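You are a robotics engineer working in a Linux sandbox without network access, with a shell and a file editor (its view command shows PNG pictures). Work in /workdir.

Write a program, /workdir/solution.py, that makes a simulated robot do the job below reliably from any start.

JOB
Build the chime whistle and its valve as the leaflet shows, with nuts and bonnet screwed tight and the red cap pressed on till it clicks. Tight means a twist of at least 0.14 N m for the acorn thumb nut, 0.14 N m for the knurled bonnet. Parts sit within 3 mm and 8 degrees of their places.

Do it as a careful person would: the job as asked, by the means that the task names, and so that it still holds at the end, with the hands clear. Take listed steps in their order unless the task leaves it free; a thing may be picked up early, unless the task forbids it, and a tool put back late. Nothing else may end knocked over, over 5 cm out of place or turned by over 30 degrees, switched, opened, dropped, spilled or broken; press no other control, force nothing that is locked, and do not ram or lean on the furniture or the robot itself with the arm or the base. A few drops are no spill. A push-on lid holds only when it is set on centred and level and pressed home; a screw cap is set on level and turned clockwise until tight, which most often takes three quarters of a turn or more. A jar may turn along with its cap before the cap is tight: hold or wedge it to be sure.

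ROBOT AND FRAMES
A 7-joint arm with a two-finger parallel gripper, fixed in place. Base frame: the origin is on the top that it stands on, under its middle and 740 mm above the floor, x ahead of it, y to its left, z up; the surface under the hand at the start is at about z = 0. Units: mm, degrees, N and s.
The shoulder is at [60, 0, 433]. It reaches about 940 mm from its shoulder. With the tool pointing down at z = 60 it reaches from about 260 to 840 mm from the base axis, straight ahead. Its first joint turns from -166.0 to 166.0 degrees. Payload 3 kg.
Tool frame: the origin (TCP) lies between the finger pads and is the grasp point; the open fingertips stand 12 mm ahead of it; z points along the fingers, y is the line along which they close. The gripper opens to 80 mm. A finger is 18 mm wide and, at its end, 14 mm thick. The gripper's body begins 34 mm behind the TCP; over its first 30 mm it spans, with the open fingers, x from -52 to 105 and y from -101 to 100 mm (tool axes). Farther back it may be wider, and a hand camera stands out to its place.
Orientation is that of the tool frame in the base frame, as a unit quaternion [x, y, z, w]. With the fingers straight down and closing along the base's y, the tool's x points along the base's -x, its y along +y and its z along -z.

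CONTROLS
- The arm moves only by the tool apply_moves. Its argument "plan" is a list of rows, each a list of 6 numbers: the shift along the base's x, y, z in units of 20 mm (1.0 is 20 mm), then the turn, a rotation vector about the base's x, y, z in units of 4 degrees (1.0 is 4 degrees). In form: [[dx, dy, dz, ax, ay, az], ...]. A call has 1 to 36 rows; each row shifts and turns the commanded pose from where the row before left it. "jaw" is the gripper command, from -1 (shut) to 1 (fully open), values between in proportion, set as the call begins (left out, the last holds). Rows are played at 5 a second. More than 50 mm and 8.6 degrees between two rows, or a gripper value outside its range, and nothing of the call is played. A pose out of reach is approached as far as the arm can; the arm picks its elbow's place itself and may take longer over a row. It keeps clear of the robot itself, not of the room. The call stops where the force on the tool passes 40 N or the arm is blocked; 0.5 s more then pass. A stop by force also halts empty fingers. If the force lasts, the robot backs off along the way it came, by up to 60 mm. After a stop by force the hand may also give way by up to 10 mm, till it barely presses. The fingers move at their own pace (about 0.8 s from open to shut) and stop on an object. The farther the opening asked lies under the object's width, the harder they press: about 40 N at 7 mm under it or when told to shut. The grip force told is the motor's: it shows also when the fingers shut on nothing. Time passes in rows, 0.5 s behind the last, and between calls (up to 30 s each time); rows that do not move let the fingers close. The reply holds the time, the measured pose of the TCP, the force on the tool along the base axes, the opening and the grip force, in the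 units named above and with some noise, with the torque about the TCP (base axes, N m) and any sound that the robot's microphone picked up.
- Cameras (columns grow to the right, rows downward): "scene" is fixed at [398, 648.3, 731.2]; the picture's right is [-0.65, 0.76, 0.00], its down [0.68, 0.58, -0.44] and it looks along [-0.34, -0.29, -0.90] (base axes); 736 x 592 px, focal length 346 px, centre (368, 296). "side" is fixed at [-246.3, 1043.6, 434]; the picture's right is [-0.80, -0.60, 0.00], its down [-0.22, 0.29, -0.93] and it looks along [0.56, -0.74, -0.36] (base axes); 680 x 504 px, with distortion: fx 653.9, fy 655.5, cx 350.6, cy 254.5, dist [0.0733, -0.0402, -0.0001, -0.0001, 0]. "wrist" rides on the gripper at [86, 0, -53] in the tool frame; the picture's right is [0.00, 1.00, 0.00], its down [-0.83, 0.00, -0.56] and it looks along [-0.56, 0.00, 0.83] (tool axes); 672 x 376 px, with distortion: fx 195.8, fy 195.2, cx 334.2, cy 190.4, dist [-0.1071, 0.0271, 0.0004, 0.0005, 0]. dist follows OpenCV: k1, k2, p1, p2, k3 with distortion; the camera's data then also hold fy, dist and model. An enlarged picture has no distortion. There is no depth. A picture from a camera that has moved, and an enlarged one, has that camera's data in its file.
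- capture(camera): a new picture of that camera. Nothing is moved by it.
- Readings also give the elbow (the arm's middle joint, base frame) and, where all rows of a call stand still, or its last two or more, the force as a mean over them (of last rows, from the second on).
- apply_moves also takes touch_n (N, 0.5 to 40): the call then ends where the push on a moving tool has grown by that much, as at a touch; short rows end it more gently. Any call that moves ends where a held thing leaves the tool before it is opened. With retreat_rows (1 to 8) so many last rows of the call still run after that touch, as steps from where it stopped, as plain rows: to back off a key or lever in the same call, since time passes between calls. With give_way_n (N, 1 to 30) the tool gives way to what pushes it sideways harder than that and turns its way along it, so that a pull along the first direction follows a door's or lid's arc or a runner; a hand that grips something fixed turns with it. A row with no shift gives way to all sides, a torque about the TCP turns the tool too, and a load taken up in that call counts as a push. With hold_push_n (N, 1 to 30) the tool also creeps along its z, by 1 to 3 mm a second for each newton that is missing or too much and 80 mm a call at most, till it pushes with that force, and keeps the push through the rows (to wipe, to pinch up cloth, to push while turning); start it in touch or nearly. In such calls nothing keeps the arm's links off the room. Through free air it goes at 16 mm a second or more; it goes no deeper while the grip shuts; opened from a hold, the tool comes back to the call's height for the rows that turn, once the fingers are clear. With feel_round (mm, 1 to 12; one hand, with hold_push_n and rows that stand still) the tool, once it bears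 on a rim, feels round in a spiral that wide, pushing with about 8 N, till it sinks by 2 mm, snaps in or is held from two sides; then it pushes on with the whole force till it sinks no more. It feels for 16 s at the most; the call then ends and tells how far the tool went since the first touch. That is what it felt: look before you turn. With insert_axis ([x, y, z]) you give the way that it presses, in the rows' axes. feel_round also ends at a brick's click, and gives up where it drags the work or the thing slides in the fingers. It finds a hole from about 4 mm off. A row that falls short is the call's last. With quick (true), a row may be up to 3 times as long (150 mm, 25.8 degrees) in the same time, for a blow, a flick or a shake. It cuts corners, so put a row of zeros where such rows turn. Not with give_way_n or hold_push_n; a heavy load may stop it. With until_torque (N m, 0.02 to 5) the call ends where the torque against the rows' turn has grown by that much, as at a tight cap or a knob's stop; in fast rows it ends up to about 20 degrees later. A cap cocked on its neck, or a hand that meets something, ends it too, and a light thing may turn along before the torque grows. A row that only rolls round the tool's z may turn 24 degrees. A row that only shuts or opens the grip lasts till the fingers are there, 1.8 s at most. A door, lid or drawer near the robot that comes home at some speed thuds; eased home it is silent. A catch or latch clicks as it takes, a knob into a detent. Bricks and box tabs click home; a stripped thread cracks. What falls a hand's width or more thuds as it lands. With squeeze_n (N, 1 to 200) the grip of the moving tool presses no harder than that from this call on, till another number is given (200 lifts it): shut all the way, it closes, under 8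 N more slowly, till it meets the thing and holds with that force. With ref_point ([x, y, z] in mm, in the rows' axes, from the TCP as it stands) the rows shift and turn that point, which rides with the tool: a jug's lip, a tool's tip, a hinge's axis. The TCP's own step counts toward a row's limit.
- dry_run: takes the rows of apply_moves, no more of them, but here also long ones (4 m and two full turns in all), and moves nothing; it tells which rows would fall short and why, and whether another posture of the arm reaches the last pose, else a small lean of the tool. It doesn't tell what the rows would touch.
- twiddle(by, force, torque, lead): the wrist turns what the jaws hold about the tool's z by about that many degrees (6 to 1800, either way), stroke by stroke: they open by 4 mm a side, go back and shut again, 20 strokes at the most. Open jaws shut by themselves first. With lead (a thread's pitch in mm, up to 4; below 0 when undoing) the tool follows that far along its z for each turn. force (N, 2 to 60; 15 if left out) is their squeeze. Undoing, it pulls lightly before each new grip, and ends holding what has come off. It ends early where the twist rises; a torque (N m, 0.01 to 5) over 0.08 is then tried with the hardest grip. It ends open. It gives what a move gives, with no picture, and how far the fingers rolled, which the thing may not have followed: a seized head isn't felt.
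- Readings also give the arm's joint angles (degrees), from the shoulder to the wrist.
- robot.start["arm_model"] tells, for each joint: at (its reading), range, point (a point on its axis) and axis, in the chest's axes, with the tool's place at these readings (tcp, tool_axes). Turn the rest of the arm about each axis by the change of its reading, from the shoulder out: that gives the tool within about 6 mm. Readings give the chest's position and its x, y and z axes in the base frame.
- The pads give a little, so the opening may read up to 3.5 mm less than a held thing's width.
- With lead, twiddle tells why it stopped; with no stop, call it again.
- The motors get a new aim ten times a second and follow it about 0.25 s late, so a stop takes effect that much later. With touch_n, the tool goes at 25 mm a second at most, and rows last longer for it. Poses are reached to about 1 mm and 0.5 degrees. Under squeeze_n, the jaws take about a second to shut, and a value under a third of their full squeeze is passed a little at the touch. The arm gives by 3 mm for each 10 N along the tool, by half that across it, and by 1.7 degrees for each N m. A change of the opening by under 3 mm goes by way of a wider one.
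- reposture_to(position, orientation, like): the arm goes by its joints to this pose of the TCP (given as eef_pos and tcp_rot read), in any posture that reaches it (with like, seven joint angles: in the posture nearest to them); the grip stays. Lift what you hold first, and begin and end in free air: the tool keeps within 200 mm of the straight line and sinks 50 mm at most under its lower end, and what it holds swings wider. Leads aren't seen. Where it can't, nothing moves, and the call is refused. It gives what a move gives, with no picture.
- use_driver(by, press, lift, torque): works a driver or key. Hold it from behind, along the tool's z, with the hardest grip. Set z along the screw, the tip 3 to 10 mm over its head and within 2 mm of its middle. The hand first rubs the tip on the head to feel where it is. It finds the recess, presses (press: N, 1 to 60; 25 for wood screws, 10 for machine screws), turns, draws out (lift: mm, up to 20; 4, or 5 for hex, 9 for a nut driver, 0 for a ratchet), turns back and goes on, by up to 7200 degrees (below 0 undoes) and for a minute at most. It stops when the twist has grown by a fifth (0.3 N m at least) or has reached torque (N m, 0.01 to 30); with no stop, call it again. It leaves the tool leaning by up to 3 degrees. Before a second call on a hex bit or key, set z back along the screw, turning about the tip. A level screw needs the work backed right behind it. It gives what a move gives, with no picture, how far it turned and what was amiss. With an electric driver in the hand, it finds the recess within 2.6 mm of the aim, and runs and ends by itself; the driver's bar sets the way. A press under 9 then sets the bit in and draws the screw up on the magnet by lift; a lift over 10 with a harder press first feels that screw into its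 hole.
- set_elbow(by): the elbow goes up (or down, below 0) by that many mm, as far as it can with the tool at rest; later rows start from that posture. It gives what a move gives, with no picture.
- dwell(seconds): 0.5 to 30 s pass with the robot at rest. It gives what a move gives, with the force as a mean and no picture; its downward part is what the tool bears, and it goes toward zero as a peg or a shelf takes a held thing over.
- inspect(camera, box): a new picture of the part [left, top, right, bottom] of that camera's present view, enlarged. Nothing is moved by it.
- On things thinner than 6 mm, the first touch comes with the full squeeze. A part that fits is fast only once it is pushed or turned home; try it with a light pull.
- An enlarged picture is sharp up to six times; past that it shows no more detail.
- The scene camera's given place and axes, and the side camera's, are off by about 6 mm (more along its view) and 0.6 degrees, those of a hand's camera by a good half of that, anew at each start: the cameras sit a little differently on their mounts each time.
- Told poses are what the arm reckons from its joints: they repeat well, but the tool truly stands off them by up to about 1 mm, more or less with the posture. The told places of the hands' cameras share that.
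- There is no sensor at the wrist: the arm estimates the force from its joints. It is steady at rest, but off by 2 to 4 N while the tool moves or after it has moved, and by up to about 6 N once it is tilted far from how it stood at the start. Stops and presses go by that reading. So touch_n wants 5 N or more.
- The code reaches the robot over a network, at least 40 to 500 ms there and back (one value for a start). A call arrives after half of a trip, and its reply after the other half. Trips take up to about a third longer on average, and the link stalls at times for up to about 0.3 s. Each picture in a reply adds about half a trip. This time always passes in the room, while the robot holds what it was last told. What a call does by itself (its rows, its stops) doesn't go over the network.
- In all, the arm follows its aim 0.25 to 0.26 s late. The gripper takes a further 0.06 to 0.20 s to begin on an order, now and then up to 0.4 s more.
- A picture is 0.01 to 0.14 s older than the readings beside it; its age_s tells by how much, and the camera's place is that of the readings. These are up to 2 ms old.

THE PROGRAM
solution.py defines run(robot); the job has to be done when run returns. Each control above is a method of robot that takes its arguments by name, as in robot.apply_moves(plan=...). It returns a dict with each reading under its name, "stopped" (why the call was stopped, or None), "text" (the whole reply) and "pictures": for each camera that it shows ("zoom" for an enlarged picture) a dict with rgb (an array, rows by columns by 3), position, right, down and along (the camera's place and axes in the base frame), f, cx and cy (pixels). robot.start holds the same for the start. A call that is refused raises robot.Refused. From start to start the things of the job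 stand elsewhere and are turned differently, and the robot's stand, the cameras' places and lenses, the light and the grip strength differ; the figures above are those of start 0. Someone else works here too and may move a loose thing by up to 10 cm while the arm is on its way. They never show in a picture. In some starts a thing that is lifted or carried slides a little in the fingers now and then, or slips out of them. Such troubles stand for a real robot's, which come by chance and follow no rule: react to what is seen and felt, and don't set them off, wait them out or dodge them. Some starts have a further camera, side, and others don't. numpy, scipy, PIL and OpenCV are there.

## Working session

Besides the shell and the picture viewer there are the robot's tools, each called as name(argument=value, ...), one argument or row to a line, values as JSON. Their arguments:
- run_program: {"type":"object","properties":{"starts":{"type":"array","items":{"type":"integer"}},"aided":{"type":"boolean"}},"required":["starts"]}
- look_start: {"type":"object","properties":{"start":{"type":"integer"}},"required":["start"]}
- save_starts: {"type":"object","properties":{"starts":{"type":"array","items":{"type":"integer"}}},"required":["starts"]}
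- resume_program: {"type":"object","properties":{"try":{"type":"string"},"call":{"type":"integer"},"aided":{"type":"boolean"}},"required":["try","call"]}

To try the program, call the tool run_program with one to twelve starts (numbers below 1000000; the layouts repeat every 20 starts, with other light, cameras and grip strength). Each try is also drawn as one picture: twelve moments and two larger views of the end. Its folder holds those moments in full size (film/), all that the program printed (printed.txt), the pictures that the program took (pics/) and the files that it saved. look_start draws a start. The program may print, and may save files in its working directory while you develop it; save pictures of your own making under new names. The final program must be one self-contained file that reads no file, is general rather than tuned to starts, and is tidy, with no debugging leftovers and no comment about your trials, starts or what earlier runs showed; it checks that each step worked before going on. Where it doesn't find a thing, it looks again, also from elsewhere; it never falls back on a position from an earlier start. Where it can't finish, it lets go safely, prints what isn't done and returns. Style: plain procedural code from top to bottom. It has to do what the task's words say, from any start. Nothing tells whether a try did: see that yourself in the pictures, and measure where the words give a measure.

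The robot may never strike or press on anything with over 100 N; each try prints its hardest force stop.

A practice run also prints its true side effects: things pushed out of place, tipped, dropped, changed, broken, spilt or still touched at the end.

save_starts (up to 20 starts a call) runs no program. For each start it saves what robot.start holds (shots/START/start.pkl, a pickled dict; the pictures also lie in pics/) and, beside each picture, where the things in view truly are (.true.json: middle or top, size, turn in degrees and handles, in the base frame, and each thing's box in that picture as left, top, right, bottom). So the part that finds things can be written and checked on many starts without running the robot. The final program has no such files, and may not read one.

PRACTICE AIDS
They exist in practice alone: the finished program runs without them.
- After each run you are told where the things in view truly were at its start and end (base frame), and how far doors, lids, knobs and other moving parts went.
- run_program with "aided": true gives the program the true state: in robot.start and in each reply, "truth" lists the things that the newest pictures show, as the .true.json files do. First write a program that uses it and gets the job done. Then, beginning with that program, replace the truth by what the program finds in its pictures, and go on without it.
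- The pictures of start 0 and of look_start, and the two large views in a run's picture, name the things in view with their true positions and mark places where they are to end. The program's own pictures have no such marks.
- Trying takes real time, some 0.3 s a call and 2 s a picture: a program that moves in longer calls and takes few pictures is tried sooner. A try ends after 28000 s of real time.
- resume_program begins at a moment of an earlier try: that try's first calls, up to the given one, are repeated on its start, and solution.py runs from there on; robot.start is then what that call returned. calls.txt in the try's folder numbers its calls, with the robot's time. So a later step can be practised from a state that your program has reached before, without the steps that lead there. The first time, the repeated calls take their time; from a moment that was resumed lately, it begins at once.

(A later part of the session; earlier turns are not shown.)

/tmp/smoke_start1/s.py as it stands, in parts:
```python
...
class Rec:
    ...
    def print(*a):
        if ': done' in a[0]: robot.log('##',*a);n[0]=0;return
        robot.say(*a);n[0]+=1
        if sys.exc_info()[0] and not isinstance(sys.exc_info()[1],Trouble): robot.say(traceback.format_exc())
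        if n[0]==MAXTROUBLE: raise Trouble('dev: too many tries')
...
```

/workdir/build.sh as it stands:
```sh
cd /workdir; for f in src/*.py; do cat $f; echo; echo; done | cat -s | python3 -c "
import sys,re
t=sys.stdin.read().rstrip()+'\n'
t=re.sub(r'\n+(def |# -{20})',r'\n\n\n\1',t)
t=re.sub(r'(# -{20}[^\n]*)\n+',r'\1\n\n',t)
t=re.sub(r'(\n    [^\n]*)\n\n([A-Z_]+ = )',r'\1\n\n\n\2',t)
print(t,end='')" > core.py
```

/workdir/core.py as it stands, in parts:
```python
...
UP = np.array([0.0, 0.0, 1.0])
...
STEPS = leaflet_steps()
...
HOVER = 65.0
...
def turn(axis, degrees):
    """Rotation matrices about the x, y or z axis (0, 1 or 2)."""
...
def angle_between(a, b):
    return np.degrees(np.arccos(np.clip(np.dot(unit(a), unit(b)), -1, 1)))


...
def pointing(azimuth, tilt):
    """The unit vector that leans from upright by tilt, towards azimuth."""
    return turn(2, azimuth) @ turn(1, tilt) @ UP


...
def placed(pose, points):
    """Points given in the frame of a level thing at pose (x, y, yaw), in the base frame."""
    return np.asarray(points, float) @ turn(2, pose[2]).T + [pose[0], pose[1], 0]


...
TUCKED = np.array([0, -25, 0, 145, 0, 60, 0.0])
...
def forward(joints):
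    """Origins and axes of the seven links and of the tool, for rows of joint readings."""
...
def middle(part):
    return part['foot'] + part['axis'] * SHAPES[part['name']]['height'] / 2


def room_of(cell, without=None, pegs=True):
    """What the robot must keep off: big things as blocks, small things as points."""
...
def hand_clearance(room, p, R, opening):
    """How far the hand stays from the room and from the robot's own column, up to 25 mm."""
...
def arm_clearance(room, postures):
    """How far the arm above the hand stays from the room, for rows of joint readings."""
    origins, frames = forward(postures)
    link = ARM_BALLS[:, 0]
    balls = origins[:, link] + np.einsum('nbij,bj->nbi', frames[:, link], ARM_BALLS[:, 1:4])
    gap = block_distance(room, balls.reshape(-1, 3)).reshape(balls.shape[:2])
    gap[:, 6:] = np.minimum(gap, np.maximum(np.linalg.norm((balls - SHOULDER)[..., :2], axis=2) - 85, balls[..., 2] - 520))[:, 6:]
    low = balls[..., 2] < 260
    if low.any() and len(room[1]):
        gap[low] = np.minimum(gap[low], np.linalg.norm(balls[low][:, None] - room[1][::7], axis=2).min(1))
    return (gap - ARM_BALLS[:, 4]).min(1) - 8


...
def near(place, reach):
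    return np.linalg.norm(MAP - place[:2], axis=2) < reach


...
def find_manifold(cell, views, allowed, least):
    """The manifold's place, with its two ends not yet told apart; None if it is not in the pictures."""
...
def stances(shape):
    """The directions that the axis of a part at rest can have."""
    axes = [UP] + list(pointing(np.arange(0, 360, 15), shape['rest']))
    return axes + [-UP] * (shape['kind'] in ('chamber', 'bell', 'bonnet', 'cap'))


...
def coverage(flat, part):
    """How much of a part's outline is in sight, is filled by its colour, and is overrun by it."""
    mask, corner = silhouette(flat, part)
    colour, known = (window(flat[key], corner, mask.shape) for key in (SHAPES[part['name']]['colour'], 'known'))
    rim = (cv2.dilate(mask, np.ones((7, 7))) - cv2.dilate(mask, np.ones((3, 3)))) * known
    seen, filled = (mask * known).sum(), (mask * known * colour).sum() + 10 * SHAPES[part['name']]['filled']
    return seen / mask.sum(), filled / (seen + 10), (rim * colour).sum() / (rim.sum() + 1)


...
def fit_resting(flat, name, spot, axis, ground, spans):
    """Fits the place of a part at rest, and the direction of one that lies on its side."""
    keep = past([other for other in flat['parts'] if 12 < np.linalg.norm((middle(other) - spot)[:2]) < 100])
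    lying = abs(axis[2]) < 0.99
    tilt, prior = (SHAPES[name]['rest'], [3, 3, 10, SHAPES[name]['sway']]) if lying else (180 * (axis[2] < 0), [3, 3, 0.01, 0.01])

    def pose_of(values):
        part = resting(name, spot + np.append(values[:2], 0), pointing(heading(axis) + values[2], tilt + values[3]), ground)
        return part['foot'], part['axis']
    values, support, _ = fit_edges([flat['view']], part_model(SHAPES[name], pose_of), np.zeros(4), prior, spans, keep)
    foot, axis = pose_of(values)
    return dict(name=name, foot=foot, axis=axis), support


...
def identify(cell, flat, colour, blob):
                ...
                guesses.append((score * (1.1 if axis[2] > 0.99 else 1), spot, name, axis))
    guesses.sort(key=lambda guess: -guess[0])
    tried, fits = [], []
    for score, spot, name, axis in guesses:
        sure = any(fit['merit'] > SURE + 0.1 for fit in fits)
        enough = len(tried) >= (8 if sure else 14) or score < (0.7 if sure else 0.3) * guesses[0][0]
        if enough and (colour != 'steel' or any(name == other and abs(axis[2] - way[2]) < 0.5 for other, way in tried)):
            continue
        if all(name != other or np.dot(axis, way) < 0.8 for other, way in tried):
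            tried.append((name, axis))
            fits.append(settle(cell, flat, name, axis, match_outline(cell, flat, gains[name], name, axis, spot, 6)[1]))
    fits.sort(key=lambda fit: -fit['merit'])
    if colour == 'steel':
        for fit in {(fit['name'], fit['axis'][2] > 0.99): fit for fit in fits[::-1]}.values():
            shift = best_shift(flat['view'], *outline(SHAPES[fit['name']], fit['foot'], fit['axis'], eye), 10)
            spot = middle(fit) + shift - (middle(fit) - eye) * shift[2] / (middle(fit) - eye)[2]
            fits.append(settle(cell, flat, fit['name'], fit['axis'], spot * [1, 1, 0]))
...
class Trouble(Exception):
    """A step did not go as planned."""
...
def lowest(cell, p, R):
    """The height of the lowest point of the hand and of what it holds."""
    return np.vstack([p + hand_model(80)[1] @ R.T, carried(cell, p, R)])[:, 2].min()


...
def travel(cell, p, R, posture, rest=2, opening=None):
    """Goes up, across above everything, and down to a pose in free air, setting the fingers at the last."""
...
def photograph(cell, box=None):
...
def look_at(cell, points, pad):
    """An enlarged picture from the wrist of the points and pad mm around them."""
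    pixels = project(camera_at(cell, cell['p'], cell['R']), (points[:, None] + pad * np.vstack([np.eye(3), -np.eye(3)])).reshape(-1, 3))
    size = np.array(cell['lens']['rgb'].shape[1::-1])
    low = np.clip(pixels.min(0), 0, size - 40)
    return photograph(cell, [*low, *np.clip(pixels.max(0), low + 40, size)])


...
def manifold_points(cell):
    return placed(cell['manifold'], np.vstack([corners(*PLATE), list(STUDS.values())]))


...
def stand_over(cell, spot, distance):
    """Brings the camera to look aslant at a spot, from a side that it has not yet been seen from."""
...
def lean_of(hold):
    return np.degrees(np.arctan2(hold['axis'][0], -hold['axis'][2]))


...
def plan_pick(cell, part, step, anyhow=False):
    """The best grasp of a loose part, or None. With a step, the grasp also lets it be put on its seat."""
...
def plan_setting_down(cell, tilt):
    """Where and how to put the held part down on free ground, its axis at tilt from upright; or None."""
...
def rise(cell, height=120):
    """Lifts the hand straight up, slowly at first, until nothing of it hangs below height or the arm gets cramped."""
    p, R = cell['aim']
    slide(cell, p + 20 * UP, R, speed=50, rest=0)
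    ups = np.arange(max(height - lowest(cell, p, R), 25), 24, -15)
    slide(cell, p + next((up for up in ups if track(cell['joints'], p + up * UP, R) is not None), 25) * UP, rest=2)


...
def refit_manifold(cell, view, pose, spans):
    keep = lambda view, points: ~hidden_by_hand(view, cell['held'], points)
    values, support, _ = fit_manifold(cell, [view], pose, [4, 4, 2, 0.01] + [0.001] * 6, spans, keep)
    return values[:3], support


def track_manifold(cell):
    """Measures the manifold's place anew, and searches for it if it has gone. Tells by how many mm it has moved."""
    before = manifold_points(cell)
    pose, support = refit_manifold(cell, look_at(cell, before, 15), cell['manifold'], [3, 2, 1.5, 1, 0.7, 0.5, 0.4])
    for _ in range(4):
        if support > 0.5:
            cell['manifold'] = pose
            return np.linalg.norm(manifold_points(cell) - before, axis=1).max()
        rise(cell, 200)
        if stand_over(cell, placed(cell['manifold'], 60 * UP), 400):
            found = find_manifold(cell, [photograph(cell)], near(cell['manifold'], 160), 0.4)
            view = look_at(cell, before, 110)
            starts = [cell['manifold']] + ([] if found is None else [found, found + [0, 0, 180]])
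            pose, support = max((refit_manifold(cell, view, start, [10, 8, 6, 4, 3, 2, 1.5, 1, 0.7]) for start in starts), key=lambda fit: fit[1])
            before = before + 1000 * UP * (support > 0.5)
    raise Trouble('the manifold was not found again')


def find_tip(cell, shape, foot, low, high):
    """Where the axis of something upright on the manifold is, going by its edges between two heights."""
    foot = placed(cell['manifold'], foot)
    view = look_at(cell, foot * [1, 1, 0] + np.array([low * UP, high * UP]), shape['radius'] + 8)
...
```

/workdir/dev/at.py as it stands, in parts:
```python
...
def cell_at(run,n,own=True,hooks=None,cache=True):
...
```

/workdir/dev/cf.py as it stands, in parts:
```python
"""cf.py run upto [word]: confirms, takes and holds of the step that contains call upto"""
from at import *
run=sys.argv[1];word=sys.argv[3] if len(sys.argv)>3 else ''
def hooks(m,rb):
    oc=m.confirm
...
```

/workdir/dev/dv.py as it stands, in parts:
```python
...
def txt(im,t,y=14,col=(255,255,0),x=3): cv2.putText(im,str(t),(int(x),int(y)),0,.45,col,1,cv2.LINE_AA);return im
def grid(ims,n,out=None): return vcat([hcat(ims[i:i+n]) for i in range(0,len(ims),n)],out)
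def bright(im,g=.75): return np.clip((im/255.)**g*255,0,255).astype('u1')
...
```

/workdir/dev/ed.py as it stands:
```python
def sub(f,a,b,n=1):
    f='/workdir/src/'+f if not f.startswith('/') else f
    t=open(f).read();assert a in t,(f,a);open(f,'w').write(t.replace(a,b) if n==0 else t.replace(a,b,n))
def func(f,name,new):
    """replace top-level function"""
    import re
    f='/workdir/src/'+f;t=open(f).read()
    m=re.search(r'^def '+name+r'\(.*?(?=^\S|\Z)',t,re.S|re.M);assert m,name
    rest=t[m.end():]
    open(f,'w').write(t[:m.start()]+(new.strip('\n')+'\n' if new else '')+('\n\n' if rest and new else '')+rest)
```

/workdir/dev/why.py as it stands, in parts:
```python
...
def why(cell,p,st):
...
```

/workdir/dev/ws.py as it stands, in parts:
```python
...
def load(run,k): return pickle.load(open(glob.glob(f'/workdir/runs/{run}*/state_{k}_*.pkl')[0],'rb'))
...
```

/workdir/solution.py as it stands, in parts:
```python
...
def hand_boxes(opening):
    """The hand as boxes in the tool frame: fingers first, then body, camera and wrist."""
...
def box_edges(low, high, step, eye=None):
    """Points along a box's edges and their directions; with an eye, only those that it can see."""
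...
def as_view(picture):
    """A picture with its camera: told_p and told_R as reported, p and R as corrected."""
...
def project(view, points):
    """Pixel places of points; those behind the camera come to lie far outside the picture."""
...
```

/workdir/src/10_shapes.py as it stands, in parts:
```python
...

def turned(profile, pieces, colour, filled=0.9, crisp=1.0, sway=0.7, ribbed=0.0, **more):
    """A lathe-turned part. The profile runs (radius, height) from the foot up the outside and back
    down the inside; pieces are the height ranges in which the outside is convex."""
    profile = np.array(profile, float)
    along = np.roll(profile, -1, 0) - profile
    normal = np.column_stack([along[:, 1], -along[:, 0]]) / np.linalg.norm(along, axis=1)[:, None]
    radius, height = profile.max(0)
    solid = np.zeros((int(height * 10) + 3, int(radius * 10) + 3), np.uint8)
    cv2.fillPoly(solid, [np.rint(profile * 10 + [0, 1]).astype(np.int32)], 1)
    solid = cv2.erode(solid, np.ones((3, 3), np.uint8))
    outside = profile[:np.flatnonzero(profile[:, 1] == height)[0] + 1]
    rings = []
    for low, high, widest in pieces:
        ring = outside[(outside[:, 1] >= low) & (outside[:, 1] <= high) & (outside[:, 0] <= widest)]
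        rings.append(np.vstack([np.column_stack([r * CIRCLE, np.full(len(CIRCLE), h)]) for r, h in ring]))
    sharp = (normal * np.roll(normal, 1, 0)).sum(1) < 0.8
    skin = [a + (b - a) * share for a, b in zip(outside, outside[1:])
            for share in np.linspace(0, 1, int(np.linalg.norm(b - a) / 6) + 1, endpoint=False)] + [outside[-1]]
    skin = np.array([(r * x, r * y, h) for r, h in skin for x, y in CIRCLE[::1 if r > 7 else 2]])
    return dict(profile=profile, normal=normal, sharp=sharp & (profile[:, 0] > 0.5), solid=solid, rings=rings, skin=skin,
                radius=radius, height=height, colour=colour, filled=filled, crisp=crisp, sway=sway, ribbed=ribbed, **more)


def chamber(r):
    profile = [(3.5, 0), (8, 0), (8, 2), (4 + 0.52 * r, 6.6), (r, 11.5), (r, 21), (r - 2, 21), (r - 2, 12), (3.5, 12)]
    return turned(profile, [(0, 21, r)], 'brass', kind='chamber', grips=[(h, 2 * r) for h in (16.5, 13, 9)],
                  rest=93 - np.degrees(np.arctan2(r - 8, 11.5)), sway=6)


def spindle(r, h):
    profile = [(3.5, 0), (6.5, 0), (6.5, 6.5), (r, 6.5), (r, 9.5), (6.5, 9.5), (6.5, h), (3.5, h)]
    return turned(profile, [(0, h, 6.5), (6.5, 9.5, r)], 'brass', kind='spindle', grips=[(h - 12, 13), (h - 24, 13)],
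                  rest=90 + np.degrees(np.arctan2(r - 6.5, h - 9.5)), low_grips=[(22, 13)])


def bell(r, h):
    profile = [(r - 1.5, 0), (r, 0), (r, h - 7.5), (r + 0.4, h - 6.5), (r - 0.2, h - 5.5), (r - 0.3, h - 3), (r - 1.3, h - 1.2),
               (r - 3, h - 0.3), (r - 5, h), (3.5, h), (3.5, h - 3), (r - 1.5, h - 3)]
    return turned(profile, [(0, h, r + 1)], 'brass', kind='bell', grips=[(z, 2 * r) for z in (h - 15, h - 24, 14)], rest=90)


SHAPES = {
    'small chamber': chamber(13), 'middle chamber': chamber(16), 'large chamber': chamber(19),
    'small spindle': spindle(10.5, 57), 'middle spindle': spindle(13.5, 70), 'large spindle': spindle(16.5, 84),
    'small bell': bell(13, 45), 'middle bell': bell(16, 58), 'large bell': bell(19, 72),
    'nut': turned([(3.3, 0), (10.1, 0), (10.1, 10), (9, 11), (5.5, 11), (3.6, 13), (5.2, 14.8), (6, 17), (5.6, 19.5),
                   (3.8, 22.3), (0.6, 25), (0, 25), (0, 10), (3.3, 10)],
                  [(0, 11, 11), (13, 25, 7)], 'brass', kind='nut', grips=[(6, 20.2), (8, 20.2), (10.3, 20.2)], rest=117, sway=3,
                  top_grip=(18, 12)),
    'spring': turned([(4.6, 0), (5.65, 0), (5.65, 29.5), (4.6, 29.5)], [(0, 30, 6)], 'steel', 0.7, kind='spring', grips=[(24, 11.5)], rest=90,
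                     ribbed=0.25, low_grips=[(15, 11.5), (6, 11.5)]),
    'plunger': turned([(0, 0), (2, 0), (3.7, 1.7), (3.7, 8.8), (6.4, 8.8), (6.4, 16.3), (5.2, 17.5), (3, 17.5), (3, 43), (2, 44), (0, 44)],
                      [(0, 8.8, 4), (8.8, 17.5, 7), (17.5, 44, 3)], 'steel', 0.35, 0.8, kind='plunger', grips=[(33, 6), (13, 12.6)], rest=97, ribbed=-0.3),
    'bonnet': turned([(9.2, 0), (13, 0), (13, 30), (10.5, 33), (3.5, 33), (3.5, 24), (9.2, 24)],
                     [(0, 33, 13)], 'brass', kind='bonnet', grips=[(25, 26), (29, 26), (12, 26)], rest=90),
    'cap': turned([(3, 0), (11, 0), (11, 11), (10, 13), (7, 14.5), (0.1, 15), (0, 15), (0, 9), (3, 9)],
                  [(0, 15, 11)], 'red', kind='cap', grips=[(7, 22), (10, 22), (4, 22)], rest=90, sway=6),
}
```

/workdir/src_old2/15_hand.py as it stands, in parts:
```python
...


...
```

View /tmp/a.png

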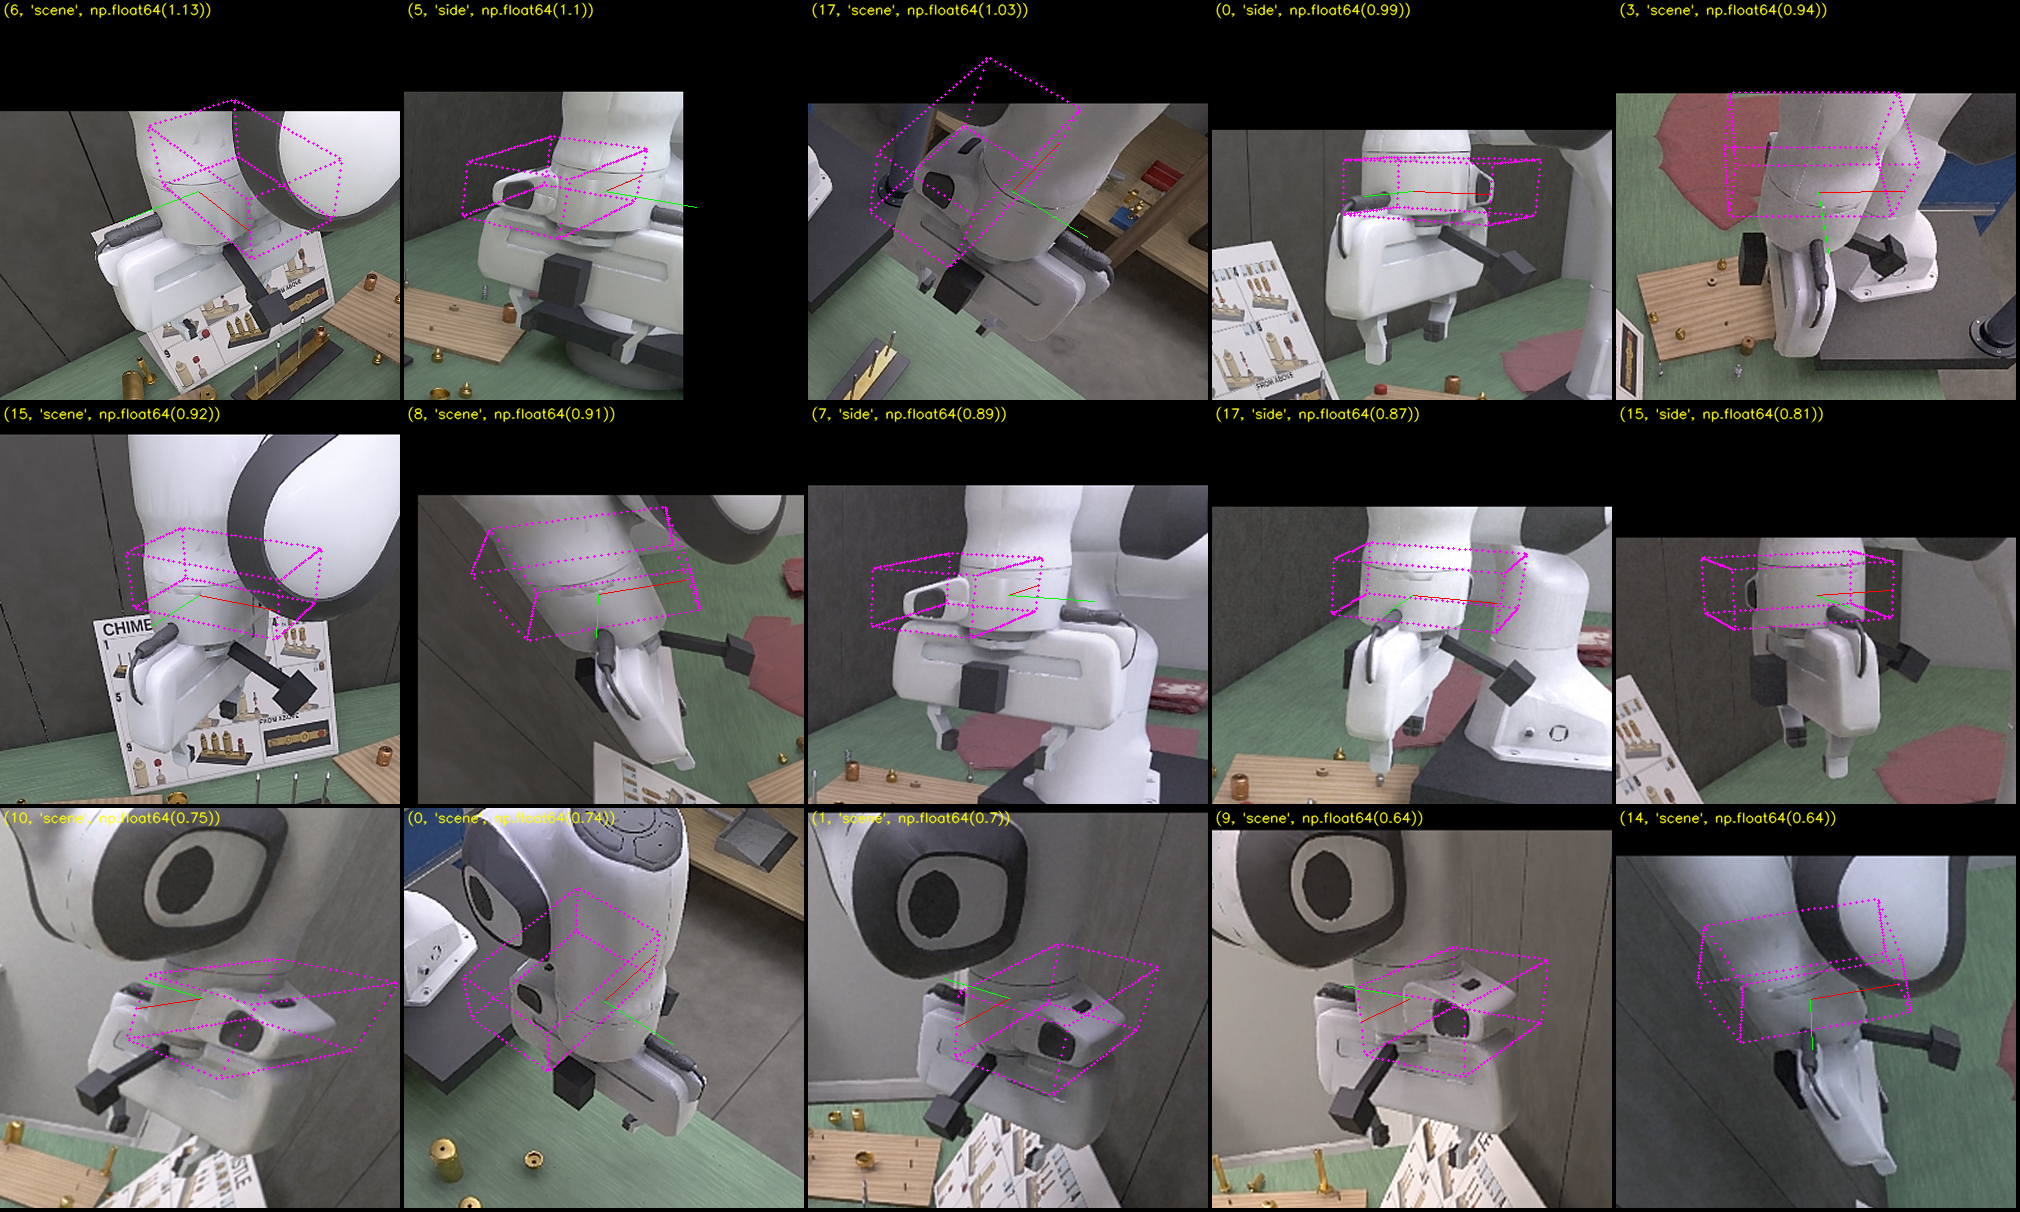

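```bash
cd /workdir; for f in runs/*/solution.py; do echo "$(echo $f | cut -c6-8) $(grep -o '((-46, -46, -260), (46, 46, -104)).\{0,60\}' $f | head -1) $(grep -o '((-72.\{0,40\}' $f|head -1)"; done | uniq | head -30; cat > /tmp/t3.py <<'E'
from dv import *
ims=[]
for s,c in ((17,'scene'),(0,'scene'),(1,'scene'),(9,'scene'),(10,'scene'),(7,'side'),(5,'side'),(0,'side')):
        S=pickle.load(open(f'/workdir/shots/{s}/start.pkl','rb'))
        p,R=np.array(S['eef_pos']),Rotation.from_quat(S['tcp_rot']).as_matrix()
        v=as_view(S['pictures'][c]);B=hand_boxes(80)
        u=project(v,p-120*R[:,2])
        sc=v['f'][0]/((p-120*R[:,2]-v['p'])@v['R'][2]);h=130*sc;k=240/h
        M=np.array([[k,0,240-k*u[0]],[0,k,240-k*u[1]]]);im=cv2.warpAffine(bright(v['rgb']),M,(480,480),flags=cv2.INTER_CUBIC)
        for q in project(v,p+box_edges(np.array([-32,-90,-146.]),np.array([32,0,-100.]),5)[0]@R.T): cv2.circle(im,tuple(int(x) for x in M@np.append(q,1)),1,(255,0,255),-1)
        ims.append(txt(im,(s,c)))
grid(ims,4,'/tmp/a.png')
E
dev/py /tmp/t3.py
```

```text
002  
003  
004  
005  
006  
007  
008  
009  
010  
011  
012  
013  
014  
015  
016  
017  
018  
019  
020  
021  
022 ((-46, -46, -260), (46, 46, -104)), ((-72, -90, -150), (72, 0, -104))]
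023 ((-46, -46, -260), (46, 46, -104)), ((-72, -90, -150), (72, 0, -104))]
024 ((-46, -46, -260), (46, 46, -104)), ((-72, -90, -150), (72, 0, -104))]
025 ((-46, -46, -260), (46, 46, -104)), ((-72, -90, -150), (72, 0, -104))]
026 ((-46, -46, -260), (46, 46, -104)), ((-72, -90, -150), (72, 0, -104))]
027 ((-46, -46, -260), (46, 46, -104)), ((-72, -90, -150), (72, 0, -104))]
028 ((-46, -46, -260), (46, 46, -104)), ((-72, -90, -150), (72, 0, -104))]
```

View /tmp/a.png

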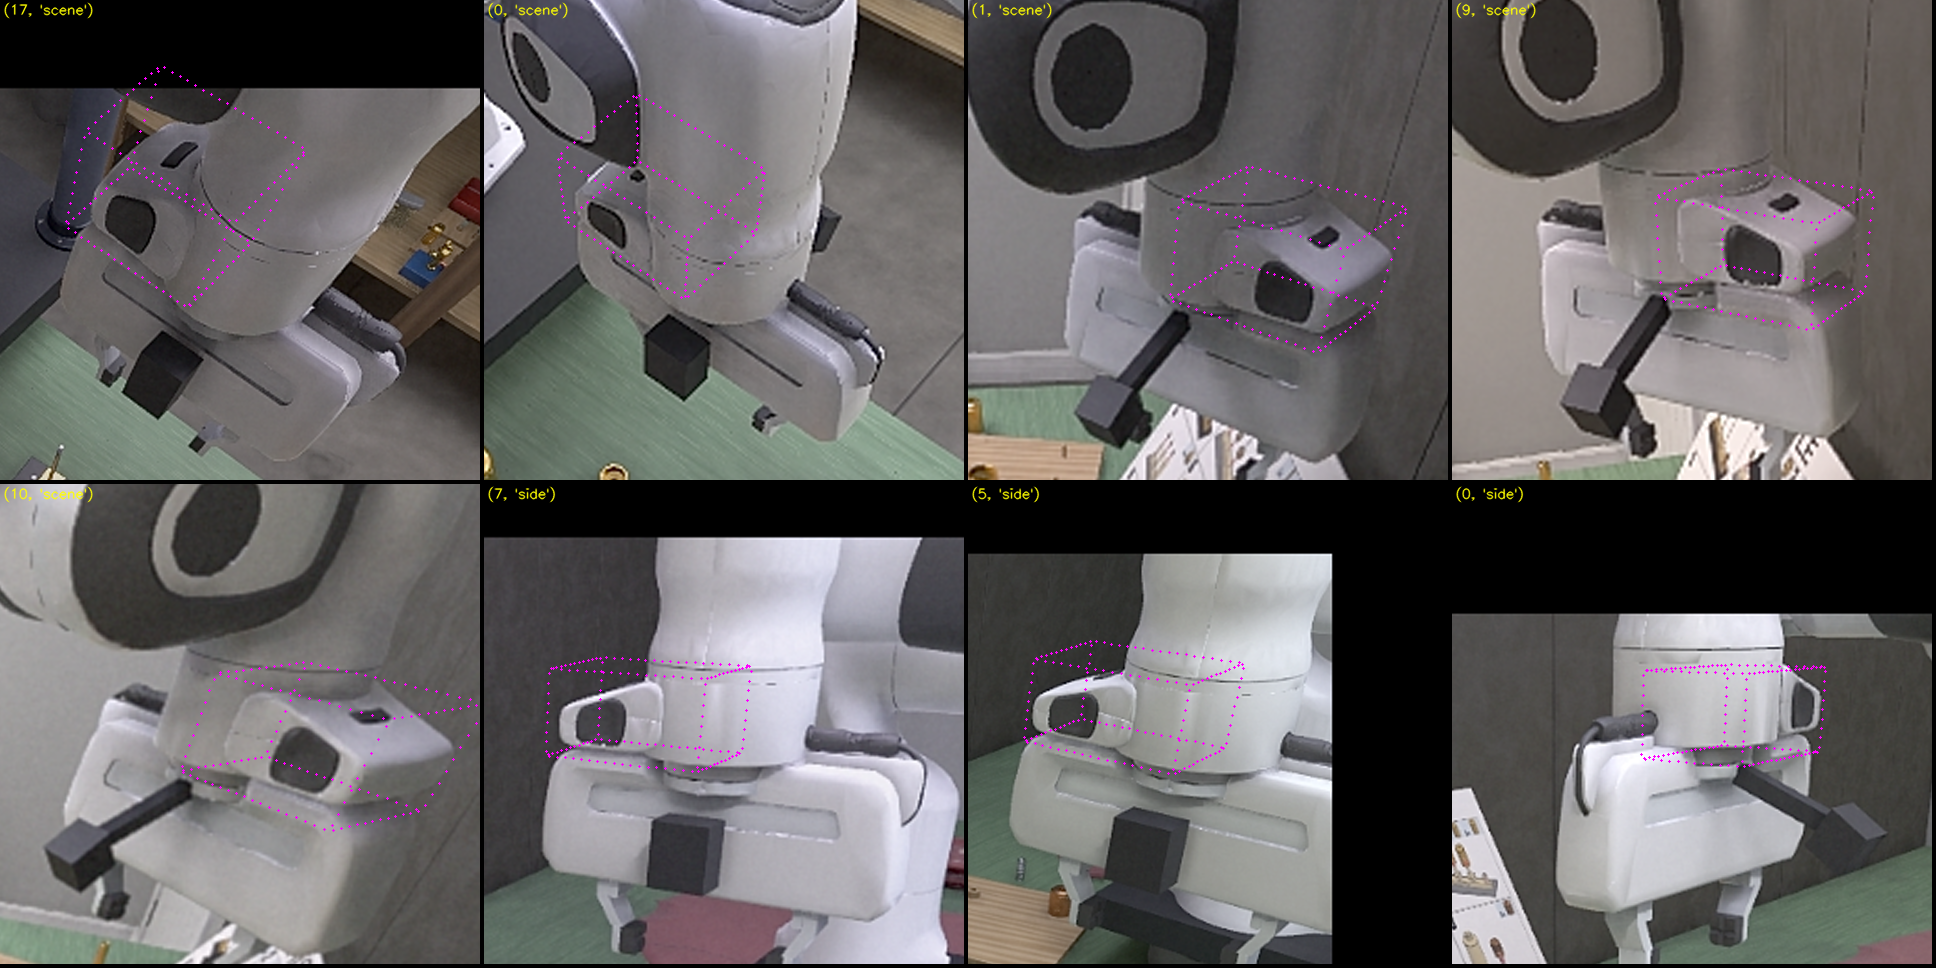

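```bash
cd /workdir; cat > /tmp/e.py <<'E'
from ed import *
sub('15_hand.py',"((-72, -90, -150), (72, 0, -104))","((-32, -90, -148), (32, 0, -104))")
E
dev/py /tmp/e.py; sh build.sh; cat > /tmp/t2.py <<'E'
from at import *
from why import why
cell=cell_at('028_start233',431)
cell['loose']=[p for p in cell['loose'] if p['name'] in('bonnet','cap')]
cell['built']=[dict(step=s['title'],name=s['name'],axis=UP,foot=s['over']*[1,1,0]+s.get('tight',s['home'])*UP) for s in STEPS[:14]]
p=cell['loose'][0]
rng=np.random.default_rng(0)
for k in range(8):
    q=dict(p,foot=p['foot']+rng.normal(size=3)*[1.5,1.5,0]*(k>0),axis=turn(2,rng.normal()*3*(k>0))@p['axis'])
    t=time.time();r=plan_pick(cell,q,None,True);print(r and (r['key'],r['cost'],r['R'][:,2],r['posture'],'open' in r['hold'],hand_clearance(room_of(cell,p),r['p'],r['R'],r['opening'])),time.time()-t)
why(cell,p,None)
E
dev/py /tmp/t2.py
```

```text
((-90, 'ends', 0, np.float64(16.0)), np.float64(15.760083892025792), array([-0.04, -0.4 , -0.91]), array([ -50.4 ,   74.92,  -14.34,   55.86,   -5.  ,   32.2 , -131.52]), True, np.float64(2.846340027170614)) 2.8702402114868164
((-90, 'ends', 0, np.float64(16.0)), np.float64(14.607587603181226), array([-0.02, -0.41, -0.91]), array([ -50.74,   74.08,  -13.77,   57.67,   -4.5 ,   30.31, -135.04]), True, np.float64(2.846340027170614)) 1.9905991554260254
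((-90, 'ends', 0, np.float64(16.0)), np.float64(16.352198289836117), array([-0.04, -0.4 , -0.91]), array([ -50.77,   75.19,  -14.06,   55.27,   -5.22,   32.39, -131.75]), True, np.float64(2.846340027170614)) 1.895456075668335
((-90, 'ends', 0, np.float64(16.0)), np.float64(16.35557229966331), array([-0.06, -0.4 , -0.91]), array([ -50.14,   74.96,  -14.96,   55.77,   -5.06,   32.97, -129.2 ]), True, np.float64(2.846340027170614)) 2.2049670219421387
((90, 'ends', 0, np.float64(16.0)), np.float64(14.508334069015214), array([ 0.08, -0.4 , -0.91]), array([-55.8 ,  72.88,  -7.1 ,  59.87,  -5.22,  25.17,  27.31]), True, np.float64(0.7340476737490746)) 2.1476404666900635
((-90, 'ends', 0, np.float64(16.0)), np.float64(15.08426516148472), array([-0.04, -0.41, -0.91]), array([ -50.18,   74.18,  -14.39,   57.46,   -4.57,   31.06, -132.8 ]), True, np.float64(2.0566080624108625)) 2.265570878982544
((-90, 'ends', 0, np.float64(16.0)), np.float64(13.06008875213426), array([ 0.03, -0.41, -0.91]), array([ -53.36,   73.75,  -10.43,   58.3 ,   -4.26,   27.37, -145.56]), True, np.float64(2.335696220484948)) 1.9164705276489258
((-90, 'ends', 0, np.float64(16.0)), np.float64(15.676878718787657), array([-0.05, -0.4 , -0.91]), array([ -50.24,   74.87,  -14.57,   55.96,   -4.98,   32.37, -130.83]), True, np.float64(2.8463400271706174)) 2.2747445106506348
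bonnet [ 468.08 -725.63   13.  ] [0.99 0.13 0.  ] man [ 263.31 -400.38  340.62] [ 301.08 -238.9    13.  ] leaf [  11.15 -324.63   13.  ]
   {'all': (2070, ''), 'clear': (61, [-104, -112, -88, -90, -96, 104, 112, 120, 128, 88, 90, 96]), 'clearup': (61, [-104, -112, -88, -90, -96, 104, 112, 120, 128, 88, 90, 96])}
```

```bash
cd /workdir; cat > /tmp/t2.py <<'E'
from at import *
cell=cell_at('028_start233',783)
room=room_of(cell);J=np.array([13.7,-72.0,-50.8,168.4,-72.4,83.5,101.0])
o,f=forward(J);cell['joints']=J;cell['p'],cell['R']=o[-1],f[-1];cell['aim']=o[-1],f[-1]
print(cell['held']['axis'],lean_of(cell['held']),cell['R'],arm_clearance(room,J[None]),hand_clearance(room,cell['p'],cell['R'],cell['opening']),lowest(cell,cell['p'],cell['R']))
plan=plan_setting_down(cell,117);print(plan)
for lifted in (raised,freed):
  for h in (110,180,250,330):
    print(h,lifted(cell,room,cell['p'],cell['R'],J,h),lifted(cell,room,plan['p']+HOVER*UP,plan['R'],plan['posture'],h))
for last in (plan['posture'],TUCKED+J*[1,0,0,0,0,0,1]):
  P=np.linspace(J,last,12);print(arm_clearance(room,P));o,f=forward(P);print([round(hand_clearance(room,a,b,20),0) for a,b in zip(o[:,-1],f[:,-1])])
E
dev/py /tmp/t2.py
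```

```text
nut on the middle bell: the seat of the nut could not be measured
nut on the middle bell: the seat of the nut could not be measured
nut on the middle bell: the seat of the nut could not be measured
nut on the middle bell: the seat of the nut could not be measured
nut on the middle bell: the seat of the nut could not be measured
nut on the middle bell: the seat of the nut could not be measured
nut on the middle bell: the seat of the nut could not be measured
nut on the middle bell: the seat of the nut could not be measured
nut on the middle bell: the seat of the nut could not be measured
nut on the middle bell: the seat of the nut could not be measured
nut on the middle bell: the seat of the nut could not be measured
nut on the middle bell: the seat of the nut could not be measured
nut on the middle bell: the seat of the nut could not be measured
nut on the middle bell: the seat of the nut could not be measured
nut on the middle bell: the seat of the nut could not be measured
nut on the middle bell: the seat of the nut could not be measured
nut on the middle bell: the seat of the nut could not be measured
nut on the middle bell: the seat of the nut could not be measured
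nut on the middle bell: the seat of the nut could not be measured
[ 0.99 -0.    0.1 ] 95.99586983943452 [[ 0.05  1.   -0.02]
 [ 0.91 -0.05 -0.4 ]
 [-0.41 -0.   -0.91]] [-1.01] 25.0 349.4324318021254
{'cost': np.float64(1.5170611175256976), 'p': array([ 298.7 , -277.66,   18.26]), 'R': array([[ 0.47,  0.87, -0.18],
       [ 0.81, -0.5 , -0.31],
       [-0.36,  0.  , -0.93]]), 'posture': array([  2.39,  37.34, -36.27, 157.65,  -0.27,  -8.48,  92.26]), 'spot': array([ 300., -275.,    0.])}
110 (array([ 272.59, -232.93,  367.95]), array([ 13.7, -72. , -50.8, 168.4, -72.4,  83.5, 101. ])) (array([ 298.7 , -277.66,  128.2 ]), array([ 12.92,  29.1 , -47.47, 161.3 ,  -0.04,  -2.17,  89.39]))
180 (array([ 272.59, -232.93,  367.95]), array([ 13.7, -72. , -50.8, 168.4, -72.4,  83.5, 101. ])) (array([ 298.7 , -277.66,  198.2 ]), array([ 46.1 ,  20.91, -82.12, 164.83,  -1.21,  10.21,  86.07]))
250 (array([ 272.59, -232.93,  367.95]), array([ 13.7, -72. , -50.8, 168.4, -72.4,  83.5, 101. ])) (array([ 298.7 , -277.66,  268.2 ]), array([  81.13,   26.43, -116.69,  165.26,    6.32,   24.53,   76.74]))
330 (array([ 272.59, -232.93,  367.95]), array([ 13.7, -72. , -50.8, 168.4, -72.4,  83.5, 101. ])) (array([ 298.7 , -277.66,  348.2 ]), array([  93.65,   38.31, -131.43,  161.86,   11.15,   41.02,   68.43]))
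110 (array([ 272.59, -232.93,  367.95]), array([ 13.7, -72. , -50.8, 168.4, -72.4,  83.5, 101. ])) (array([ 298.7 , -277.66,  128.2 ]), array([ 12.92,  29.1 , -47.47, 161.3 ,  -0.04,  -2.17,  89.39]))
180 (array([ 272.59, -232.93,  367.95]), array([ 13.7, -72. , -50.8, 168.4, -72.4,  83.5, 101. ])) (array([ 298.7 , -277.66,  198.2 ]), array([ 46.1 ,  20.91, -82.12, 164.83,  -1.21,  10.21,  86.07]))
250 (array([ 272.59, -232.93,  367.95]), array([ 13.7, -72. , -50.8, 168.4, -72.4,  83.5, 101. ])) (array([ 298.7 , -277.66,  268.2 ]), array([  81.13,   26.43, -116.69,  165.26,    6.32,   24.53,   76.74]))
330 (array([ 272.59, -232.93,  367.95]), array([ 13.7, -72. , -50.8, 168.4, -72.4,  83.5, 101. ])) (array([ 298.7 , -277.66,  348.2 ]), array([  93.65,   38.31, -131.43,  161.86,   11.15,   41.02,   68.43]))
[ -1.01  12.05  27.67  44.93  62.7   79.7   94.64 106.28 113.49 115.32 111.05 100.32]
[np.float64(25.0), np.float64(25.0), np.float64(25.0), np.float64(25.0), np.float64(25.0), np.float64(25.0), np.float64(25.0), np.float64(25.0), np.float64(25.0), np.float64(25.0), np.float64(25.0), np.float64(25.0)]
[ -1.01   4.54  11.06  19.19  29.55  42.54  58.3   76.7   97.37 119.81 143.45 155.68]
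[np.float64(25.0), np.float64(25.0), np.float64(25.0), np.float64(25.0), np.float64(25.0), np.float64(25.0), np.float64(25.0), np.float64(25.0), np.float64(25.0), np.float64(25.0), np.float64(25.0), np.float64(25.0)]
```

```bash
cd /workdir; grep -n "rest'\]\|rest=[0-9]*[^,)]" src/*.py | grep -v "rest=[0-2][,)]" | cut -c1-170; cat > /tmp/e.py <<'E'
from ed import *
sub('10_shapes.py',"rest=93 - np.degrees(np.arctan2(r - 8, 11.5)), sway=6","rests=[93 - np.degrees(np.arctan2(r - 8, 11.5))], sway=6")
sub('10_shapes.py',"rest=90 + np.degrees(np.arctan2(r - 6.5, h - 9.5)),","rests=[90 + np.degrees(np.arctan2(r - 6.5, h - 9.5))],")
sub('10_shapes.py',"for z in (h - 15, h - 24, 14)], rest=90)","for z in (h - 15, h - 24, 14)])")
sub('10_shapes.py',"rest=117, sway=3","rests=[117, 90], sway=3")
sub('10_shapes.py',"grips=[(24, 11.5)], rest=90,","grips=[(24, 11.5)],")
sub('10_shapes.py',"rest=97,","rests=[97],")
sub('10_shapes.py',"(12, 26)], rest=90)","(12, 26)])")
sub('10_shapes.py',"(4, 22)], rest=90, sway=6","(4, 22)], sway=6")
sub('10_shapes.py',"sway=0.7, ribbed=0.0, **more):","rests=(90,), sway=0.7, ribbed=0.0, **more):")
sub('10_shapes.py',"crisp=crisp, sway=sway,","crisp=crisp, rests=rests, sway=sway,")
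sub('10_shapes.py','''down the inside; pieces are the height ranges in which the outside is convex."""''','''down the inside; pieces are the height ranges in which the outside is convex, and rests the
    tilts of its axis when it lies on its side."""''')
sub('47_parts.py',"axes = [UP] + list(pointing(np.arange(0, 360, 15), shape['rest']))","axes = [UP] + [axis for tilt in shape['rests'] for axis in pointing(np.arange(0, 360, 15), tilt)]")
sub('47_parts.py',"""    lying = abs(axis[2]) < 0.99
    tilt, prior = (SHAPES[name]['rest'], [3, 3, 10, SHAPES[name]['sway']]) if lying else (180 * (axis[2] < 0), [3, 3, 0.01, 0.01])
""","""    lying, rest = abs(axis[2]) < 0.99, min(SHAPES[name]['rests'], key=lambda tilt: abs(tilt - angle_between(axis, UP)))
    tilt, prior = (rest, [3, 3, 10, SHAPES[name]['sway']]) if lying else (180 * (axis[2] < 0), [3, 3, 0.01, 0.01])
""")
sub('47_parts.py',"if all(name != other or np.dot(axis, way) < 0.8 for other, way in tried):","if all(name != other or np.dot(axis, way) < 0.8 or abs(axis[2] - way[2]) > 0.3 for other, way in tried):")
sub('47_parts.py',"return seen / mask.sum(),","return seen / max(mask.sum(), 1),")
sub('90_run.py',"['rest'])","['rests'][0])",0)
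sub('50_motion.py',"""    origins, frames = forward(postures)
    return arm_clearance(room, postures).min() > 0 and all(""","""    (origins, frames), gaps = forward(postures), arm_clearance(room, postures)
    return gaps[1:].min() > min(gaps[0], 0) and all(""")
func('70_fit.py','track_manifold','''
def track_manifold(cell):
    """Measures the manifold's place anew and tells by how many mm it has moved. If it is not seen from
    here, searches for it from further off, and comes back if it turns out to have stayed where it was."""
    before, entry = manifold_points(cell), (*cell['aim'], cell['joints'])
    pose, support = refit_manifold(cell, look_at(cell, before, 15), cell['manifold'], [3, 2, 1.5, 1, 0.7, 0.5, 0.4])
    for searches in range(4):
        if support > 0.5:
            cell['manifold'] = pose
            moved = np.linalg.norm(manifold_points(cell) - before, axis=1).max()
            if searches and moved <= 5:
                travel(cell, *entry)
            return moved
        rise(cell, 200)
        if stand_over(cell, placed(cell['manifold'], 60 * UP), 400):
            found = find_manifold(cell, [photograph(cell)], near(cell['manifold'], 160), 0.4)
            view = look_at(cell, before, 110)
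            starts = [cell['manifold']] + ([] if found is None else [found, found + [0, 0, 180]])
            pose, support = max((refit_manifold(cell, view, start, [10, 8, 6, 4, 3, 2, 1.5, 1, 0.7]) for start in starts), key=lambda fit: fit[1])
    raise Trouble('the manifold was not found again')
''')
E
dev/py /tmp/e.py; sh build.sh; grep -n "'rest'" core.py dev/*.py | cut -c1-140; grep -n "##" runs/028_start237/trace.txt | sed -n 9,40p; dev/py dev/cf.py 028_start237 520 | cut -c1-200
```

```text
src/10_shapes.py:29:                  rest=93 - np.degrees(np.arctan2(r - 8, 11.5)), sway=6)
src/10_shapes.py:35:                  rest=90 + np.degrees(np.arctan2(r - 6.5, h - 9.5)), low_grips=[(22, 13)])
src/10_shapes.py:41:    return turned(profile, [(0, h, r + 1)], 'brass', kind='bell', grips=[(z, 2 * r) for z in (h - 15, h - 24, 14)], rest=90)
src/10_shapes.py:50:                  [(0, 11, 11), (13, 25, 7)], 'brass', kind='nut', grips=[(6, 20.2), (8, 20.2), (10.3, 20.2)], rest=117, sway=3,
src/10_shapes.py:52:    'spring': turned([(4.6, 0), (5.65, 0), (5.65, 29.5), (4.6, 29.5)], [(0, 30, 6)], 'steel', 0.7, kind='spring', grips=[(24, 11.5)], rest=90,
src/10_shapes.py:55:                      [(0, 8.8, 4), (8.8, 17.5, 7), (17.5, 44, 3)], 'steel', 0.35, 0.8, kind='plunger', grips=[(33, 6), (13, 12.6)], rest=97, ribbed=-
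src/10_shapes.py:57:                     [(0, 33, 13)], 'brass', kind='bonnet', grips=[(25, 26), (29, 26), (12, 26)], rest=90),
src/10_shapes.py:59:                  [(0, 15, 11)], 'red', kind='cap', grips=[(7, 22), (10, 22), (4, 22)], rest=90, sway=6),
src/47_parts.py:28:    axes = [UP] + list(pointing(np.arange(0, 360, 15), shape['rest']))
src/47_parts.py:128:    tilt, prior = (SHAPES[name]['rest'], [3, 3, 10, SHAPES[name]['sway']]) if lying else (180 * (axis[2] < 0), [3, 3, 0.01, 0.01])
src/50_motion.py:171:        go(cell, p, R, speed=160, rest=rest, **jaws)
src/90_run.py:12:        set_down(cell, 0 if abs(lean_of(hold)) < 35 else SHAPES[hold['name']]['rest'])
src/90_run.py:56:                set_down(cell, 0 if abs(lean_of(cell['held'])) < 35 else SHAPES[cell['held']['name']]['rest'])
dev/mc.py:9:            q=resting(p['name'],x,pointing(rng.uniform(0,360),SHAPES[p['name']]['rest']) if lying else p['axis'],g);P=surface(q)
dev/mock.py:27:            p=resting(n,c,-UP if inv else pointing(s.rng.uniform(0,360),SHAPES[n]['rest']) if lying else UP,ground_under(s.w,
dev/mock.py:97:                c=s.p+s.R@middle(h);t=angle_between(a,UP);w['loose'].append(resting(h['name'],c,UP if t<20 else -UP if t>125 
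dev/t1.py:10:        a=UP if ax is not None else pointing(az,sh['rest']);foot=np.array(c,float)-(0 if ax is not None else a*sh['height']/2)
262:## large bell: done
327:## nut on the small bell: done
337:## nut on the middle bell: the nut has shifted in the fingers
340:## nut on the middle bell: the nut slipped out of the fingers
414:## nut on the middle bell: done
449:## nut on the large bell: the nut slipped out of the fingers
504:## nut on the large bell: the nut is not on its seat
577:## nut on the large bell: the nut is not in sight
635:## nut on the large bell: the nut is not in sight
708:## nut on the large bell: the nut is not where it was
765:## nut on the large bell: the nut is not in sight
823:## nut on the large bell: the nut is not in sight
882:## nut on the large bell: the nut is not in sight
883:## Stopping: dev: too many tries. Not done: nut on the large bell, spring, plunger, bonnet, red cap.
887:## end, real 2038 cpu 244
398 ('nut', [499.2, 125.4, 8.3], [0.82, 0.3, -0.49], 0.71) -> ('nut', [500.3, 125.1, 8.2], [0.83, 0.31, -0.45], 0.75) [([499.0, 124.0, 8.0], 117)]
take 403 (128, (6, 20.2), 0, 8) [-6.5  0.1  4. ] [0.79 0.   0.62] [-6.4  0.1  4. ] [0.81 0.   0.59] 0.78
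420 ('nut', [526.3, -25.3, 8.3], [0.88, 0.01, -0.48], 0.75) -> ('nut', [526.3, -24.8, 8.1], [0.9, 0.01, -0.45], 0.71) [([526.0, -25.0, 8.0], 117)]
take 425 (104, (6, 20.2), 0, 6) [-5.7  0.   4.4] [0.97 0.   0.24] [-6.4  0.   4.9] [0.98 0.   0.22] 0.74
nut on the large bell: the nut slipped out of the fingers
437 ('nut', [531.5, 27.2, 8.1], [0.71, -0.57, -0.43], 0.61) -> ('nut', [521.6, 34.4, 8.1], [-0.7, 0.56, -0.45], 0.58) [([531.0, 27.0, 10.0], 90)]
442 ('nut', [521.6, 34.4, 8.1], [-0.7, 0.56, -0.45], 0.58) -> ('nut', [530.1, 27.9, 8.1], [0.73, -0.53, -0.44], 0.67) [([531.0, 27.0, 10.0], 90)]
447 ('nut', [530.1, 27.9, 8.1], [0.73, -0.53, -0.44], 0.67) -> ('nut', [526.0, 30.5, 12.5], [0.0, -0.0, 1.0], 0.55) [([531.0, 27.0, 10.0], 90)]
449 ('nut', [526.0, 30.5, 12.5], [0.0, -0.0, 1.0], 0.55) -> ('nut', [525.4, 30.7, 12.5], [-0.0, -0.0, 1.0], 0.56) [([531.0, 27.0, 10.0], 90)]
take 454 (0, (10.3, 20.2), 0, 6) [ 0.1  0.5 16.5] [ 0.   -0.01 -1.  ] [ 0.2  0.5 16.3] [ 0.01 -0.01 -1.  ] 0.47
hold 461 4.1 [ 4.2  0.3 15.8] [ 0.   -0.01 -1.  ] 0.39
hold 466 1.4 [ 5.3  0.2 14.8] [ 0.02 -0.01 -1.  ] 0.4
nut on the large bell: the nut is not on its seat
```

```bash
cd /workdir; sed -i "s/\['rest'\]/['rests'][0]/g" dev/mc.py dev/mock.py; cat > dev/allconf.py <<'E'
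"""collects every confirm of recorded runs: (run, n, cell, part, seen, truth) -> /tmp/confs_<run>.pkl"""
from at import *
for run in sys.argv[1:]:
    out=[];S=sorted((int(f[:-4].split('_')[-1])) for f in glob.glob(f'/workdir/runs/{run}*/state_*.pkl'))
    def hooks(m,rb):
        oc=m.confirm;m.print=lambda *a:None
        def confirm(cell,part):
            keep=pickle.dumps((dict(cell,robot=None),part));s=oc(cell,part)
            T=[t for t in rb.truth if np.linalg.norm(np.array(t['centre'])-middle(part))<14]
            out.append((rb.n,keep,s and dict(s),T));return s
        m.confirm=confirm
    for a,b in zip(S,S[1:]+[10**6]): cell_at(run,b-1,hooks=hooks)
    pickle.dump(out,open(f'/tmp/confs_{run}.pkl','wb'));print(run,len(out),flush=True)
E
(timeout 560 dev/py dev/allconf.py 028_start221 028_start228 028_start237 028_start239 &  timeout 560 dev/py dev/allconf.py 028_start236 028_start238 028_start246 028_start233; wait)
```

```text
028_start236 18
028_start221 20
028_start238 21
028_start228 22
028_start246 26
DIVERGED 853 apply_moves reposture_to
028_start237 19
028_start233 19
028_start239 50own:961: RuntimeWarning: invalid value encountered in scalar divide
own:961: RuntimeWarning: invalid value encountered in scalar divide
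```

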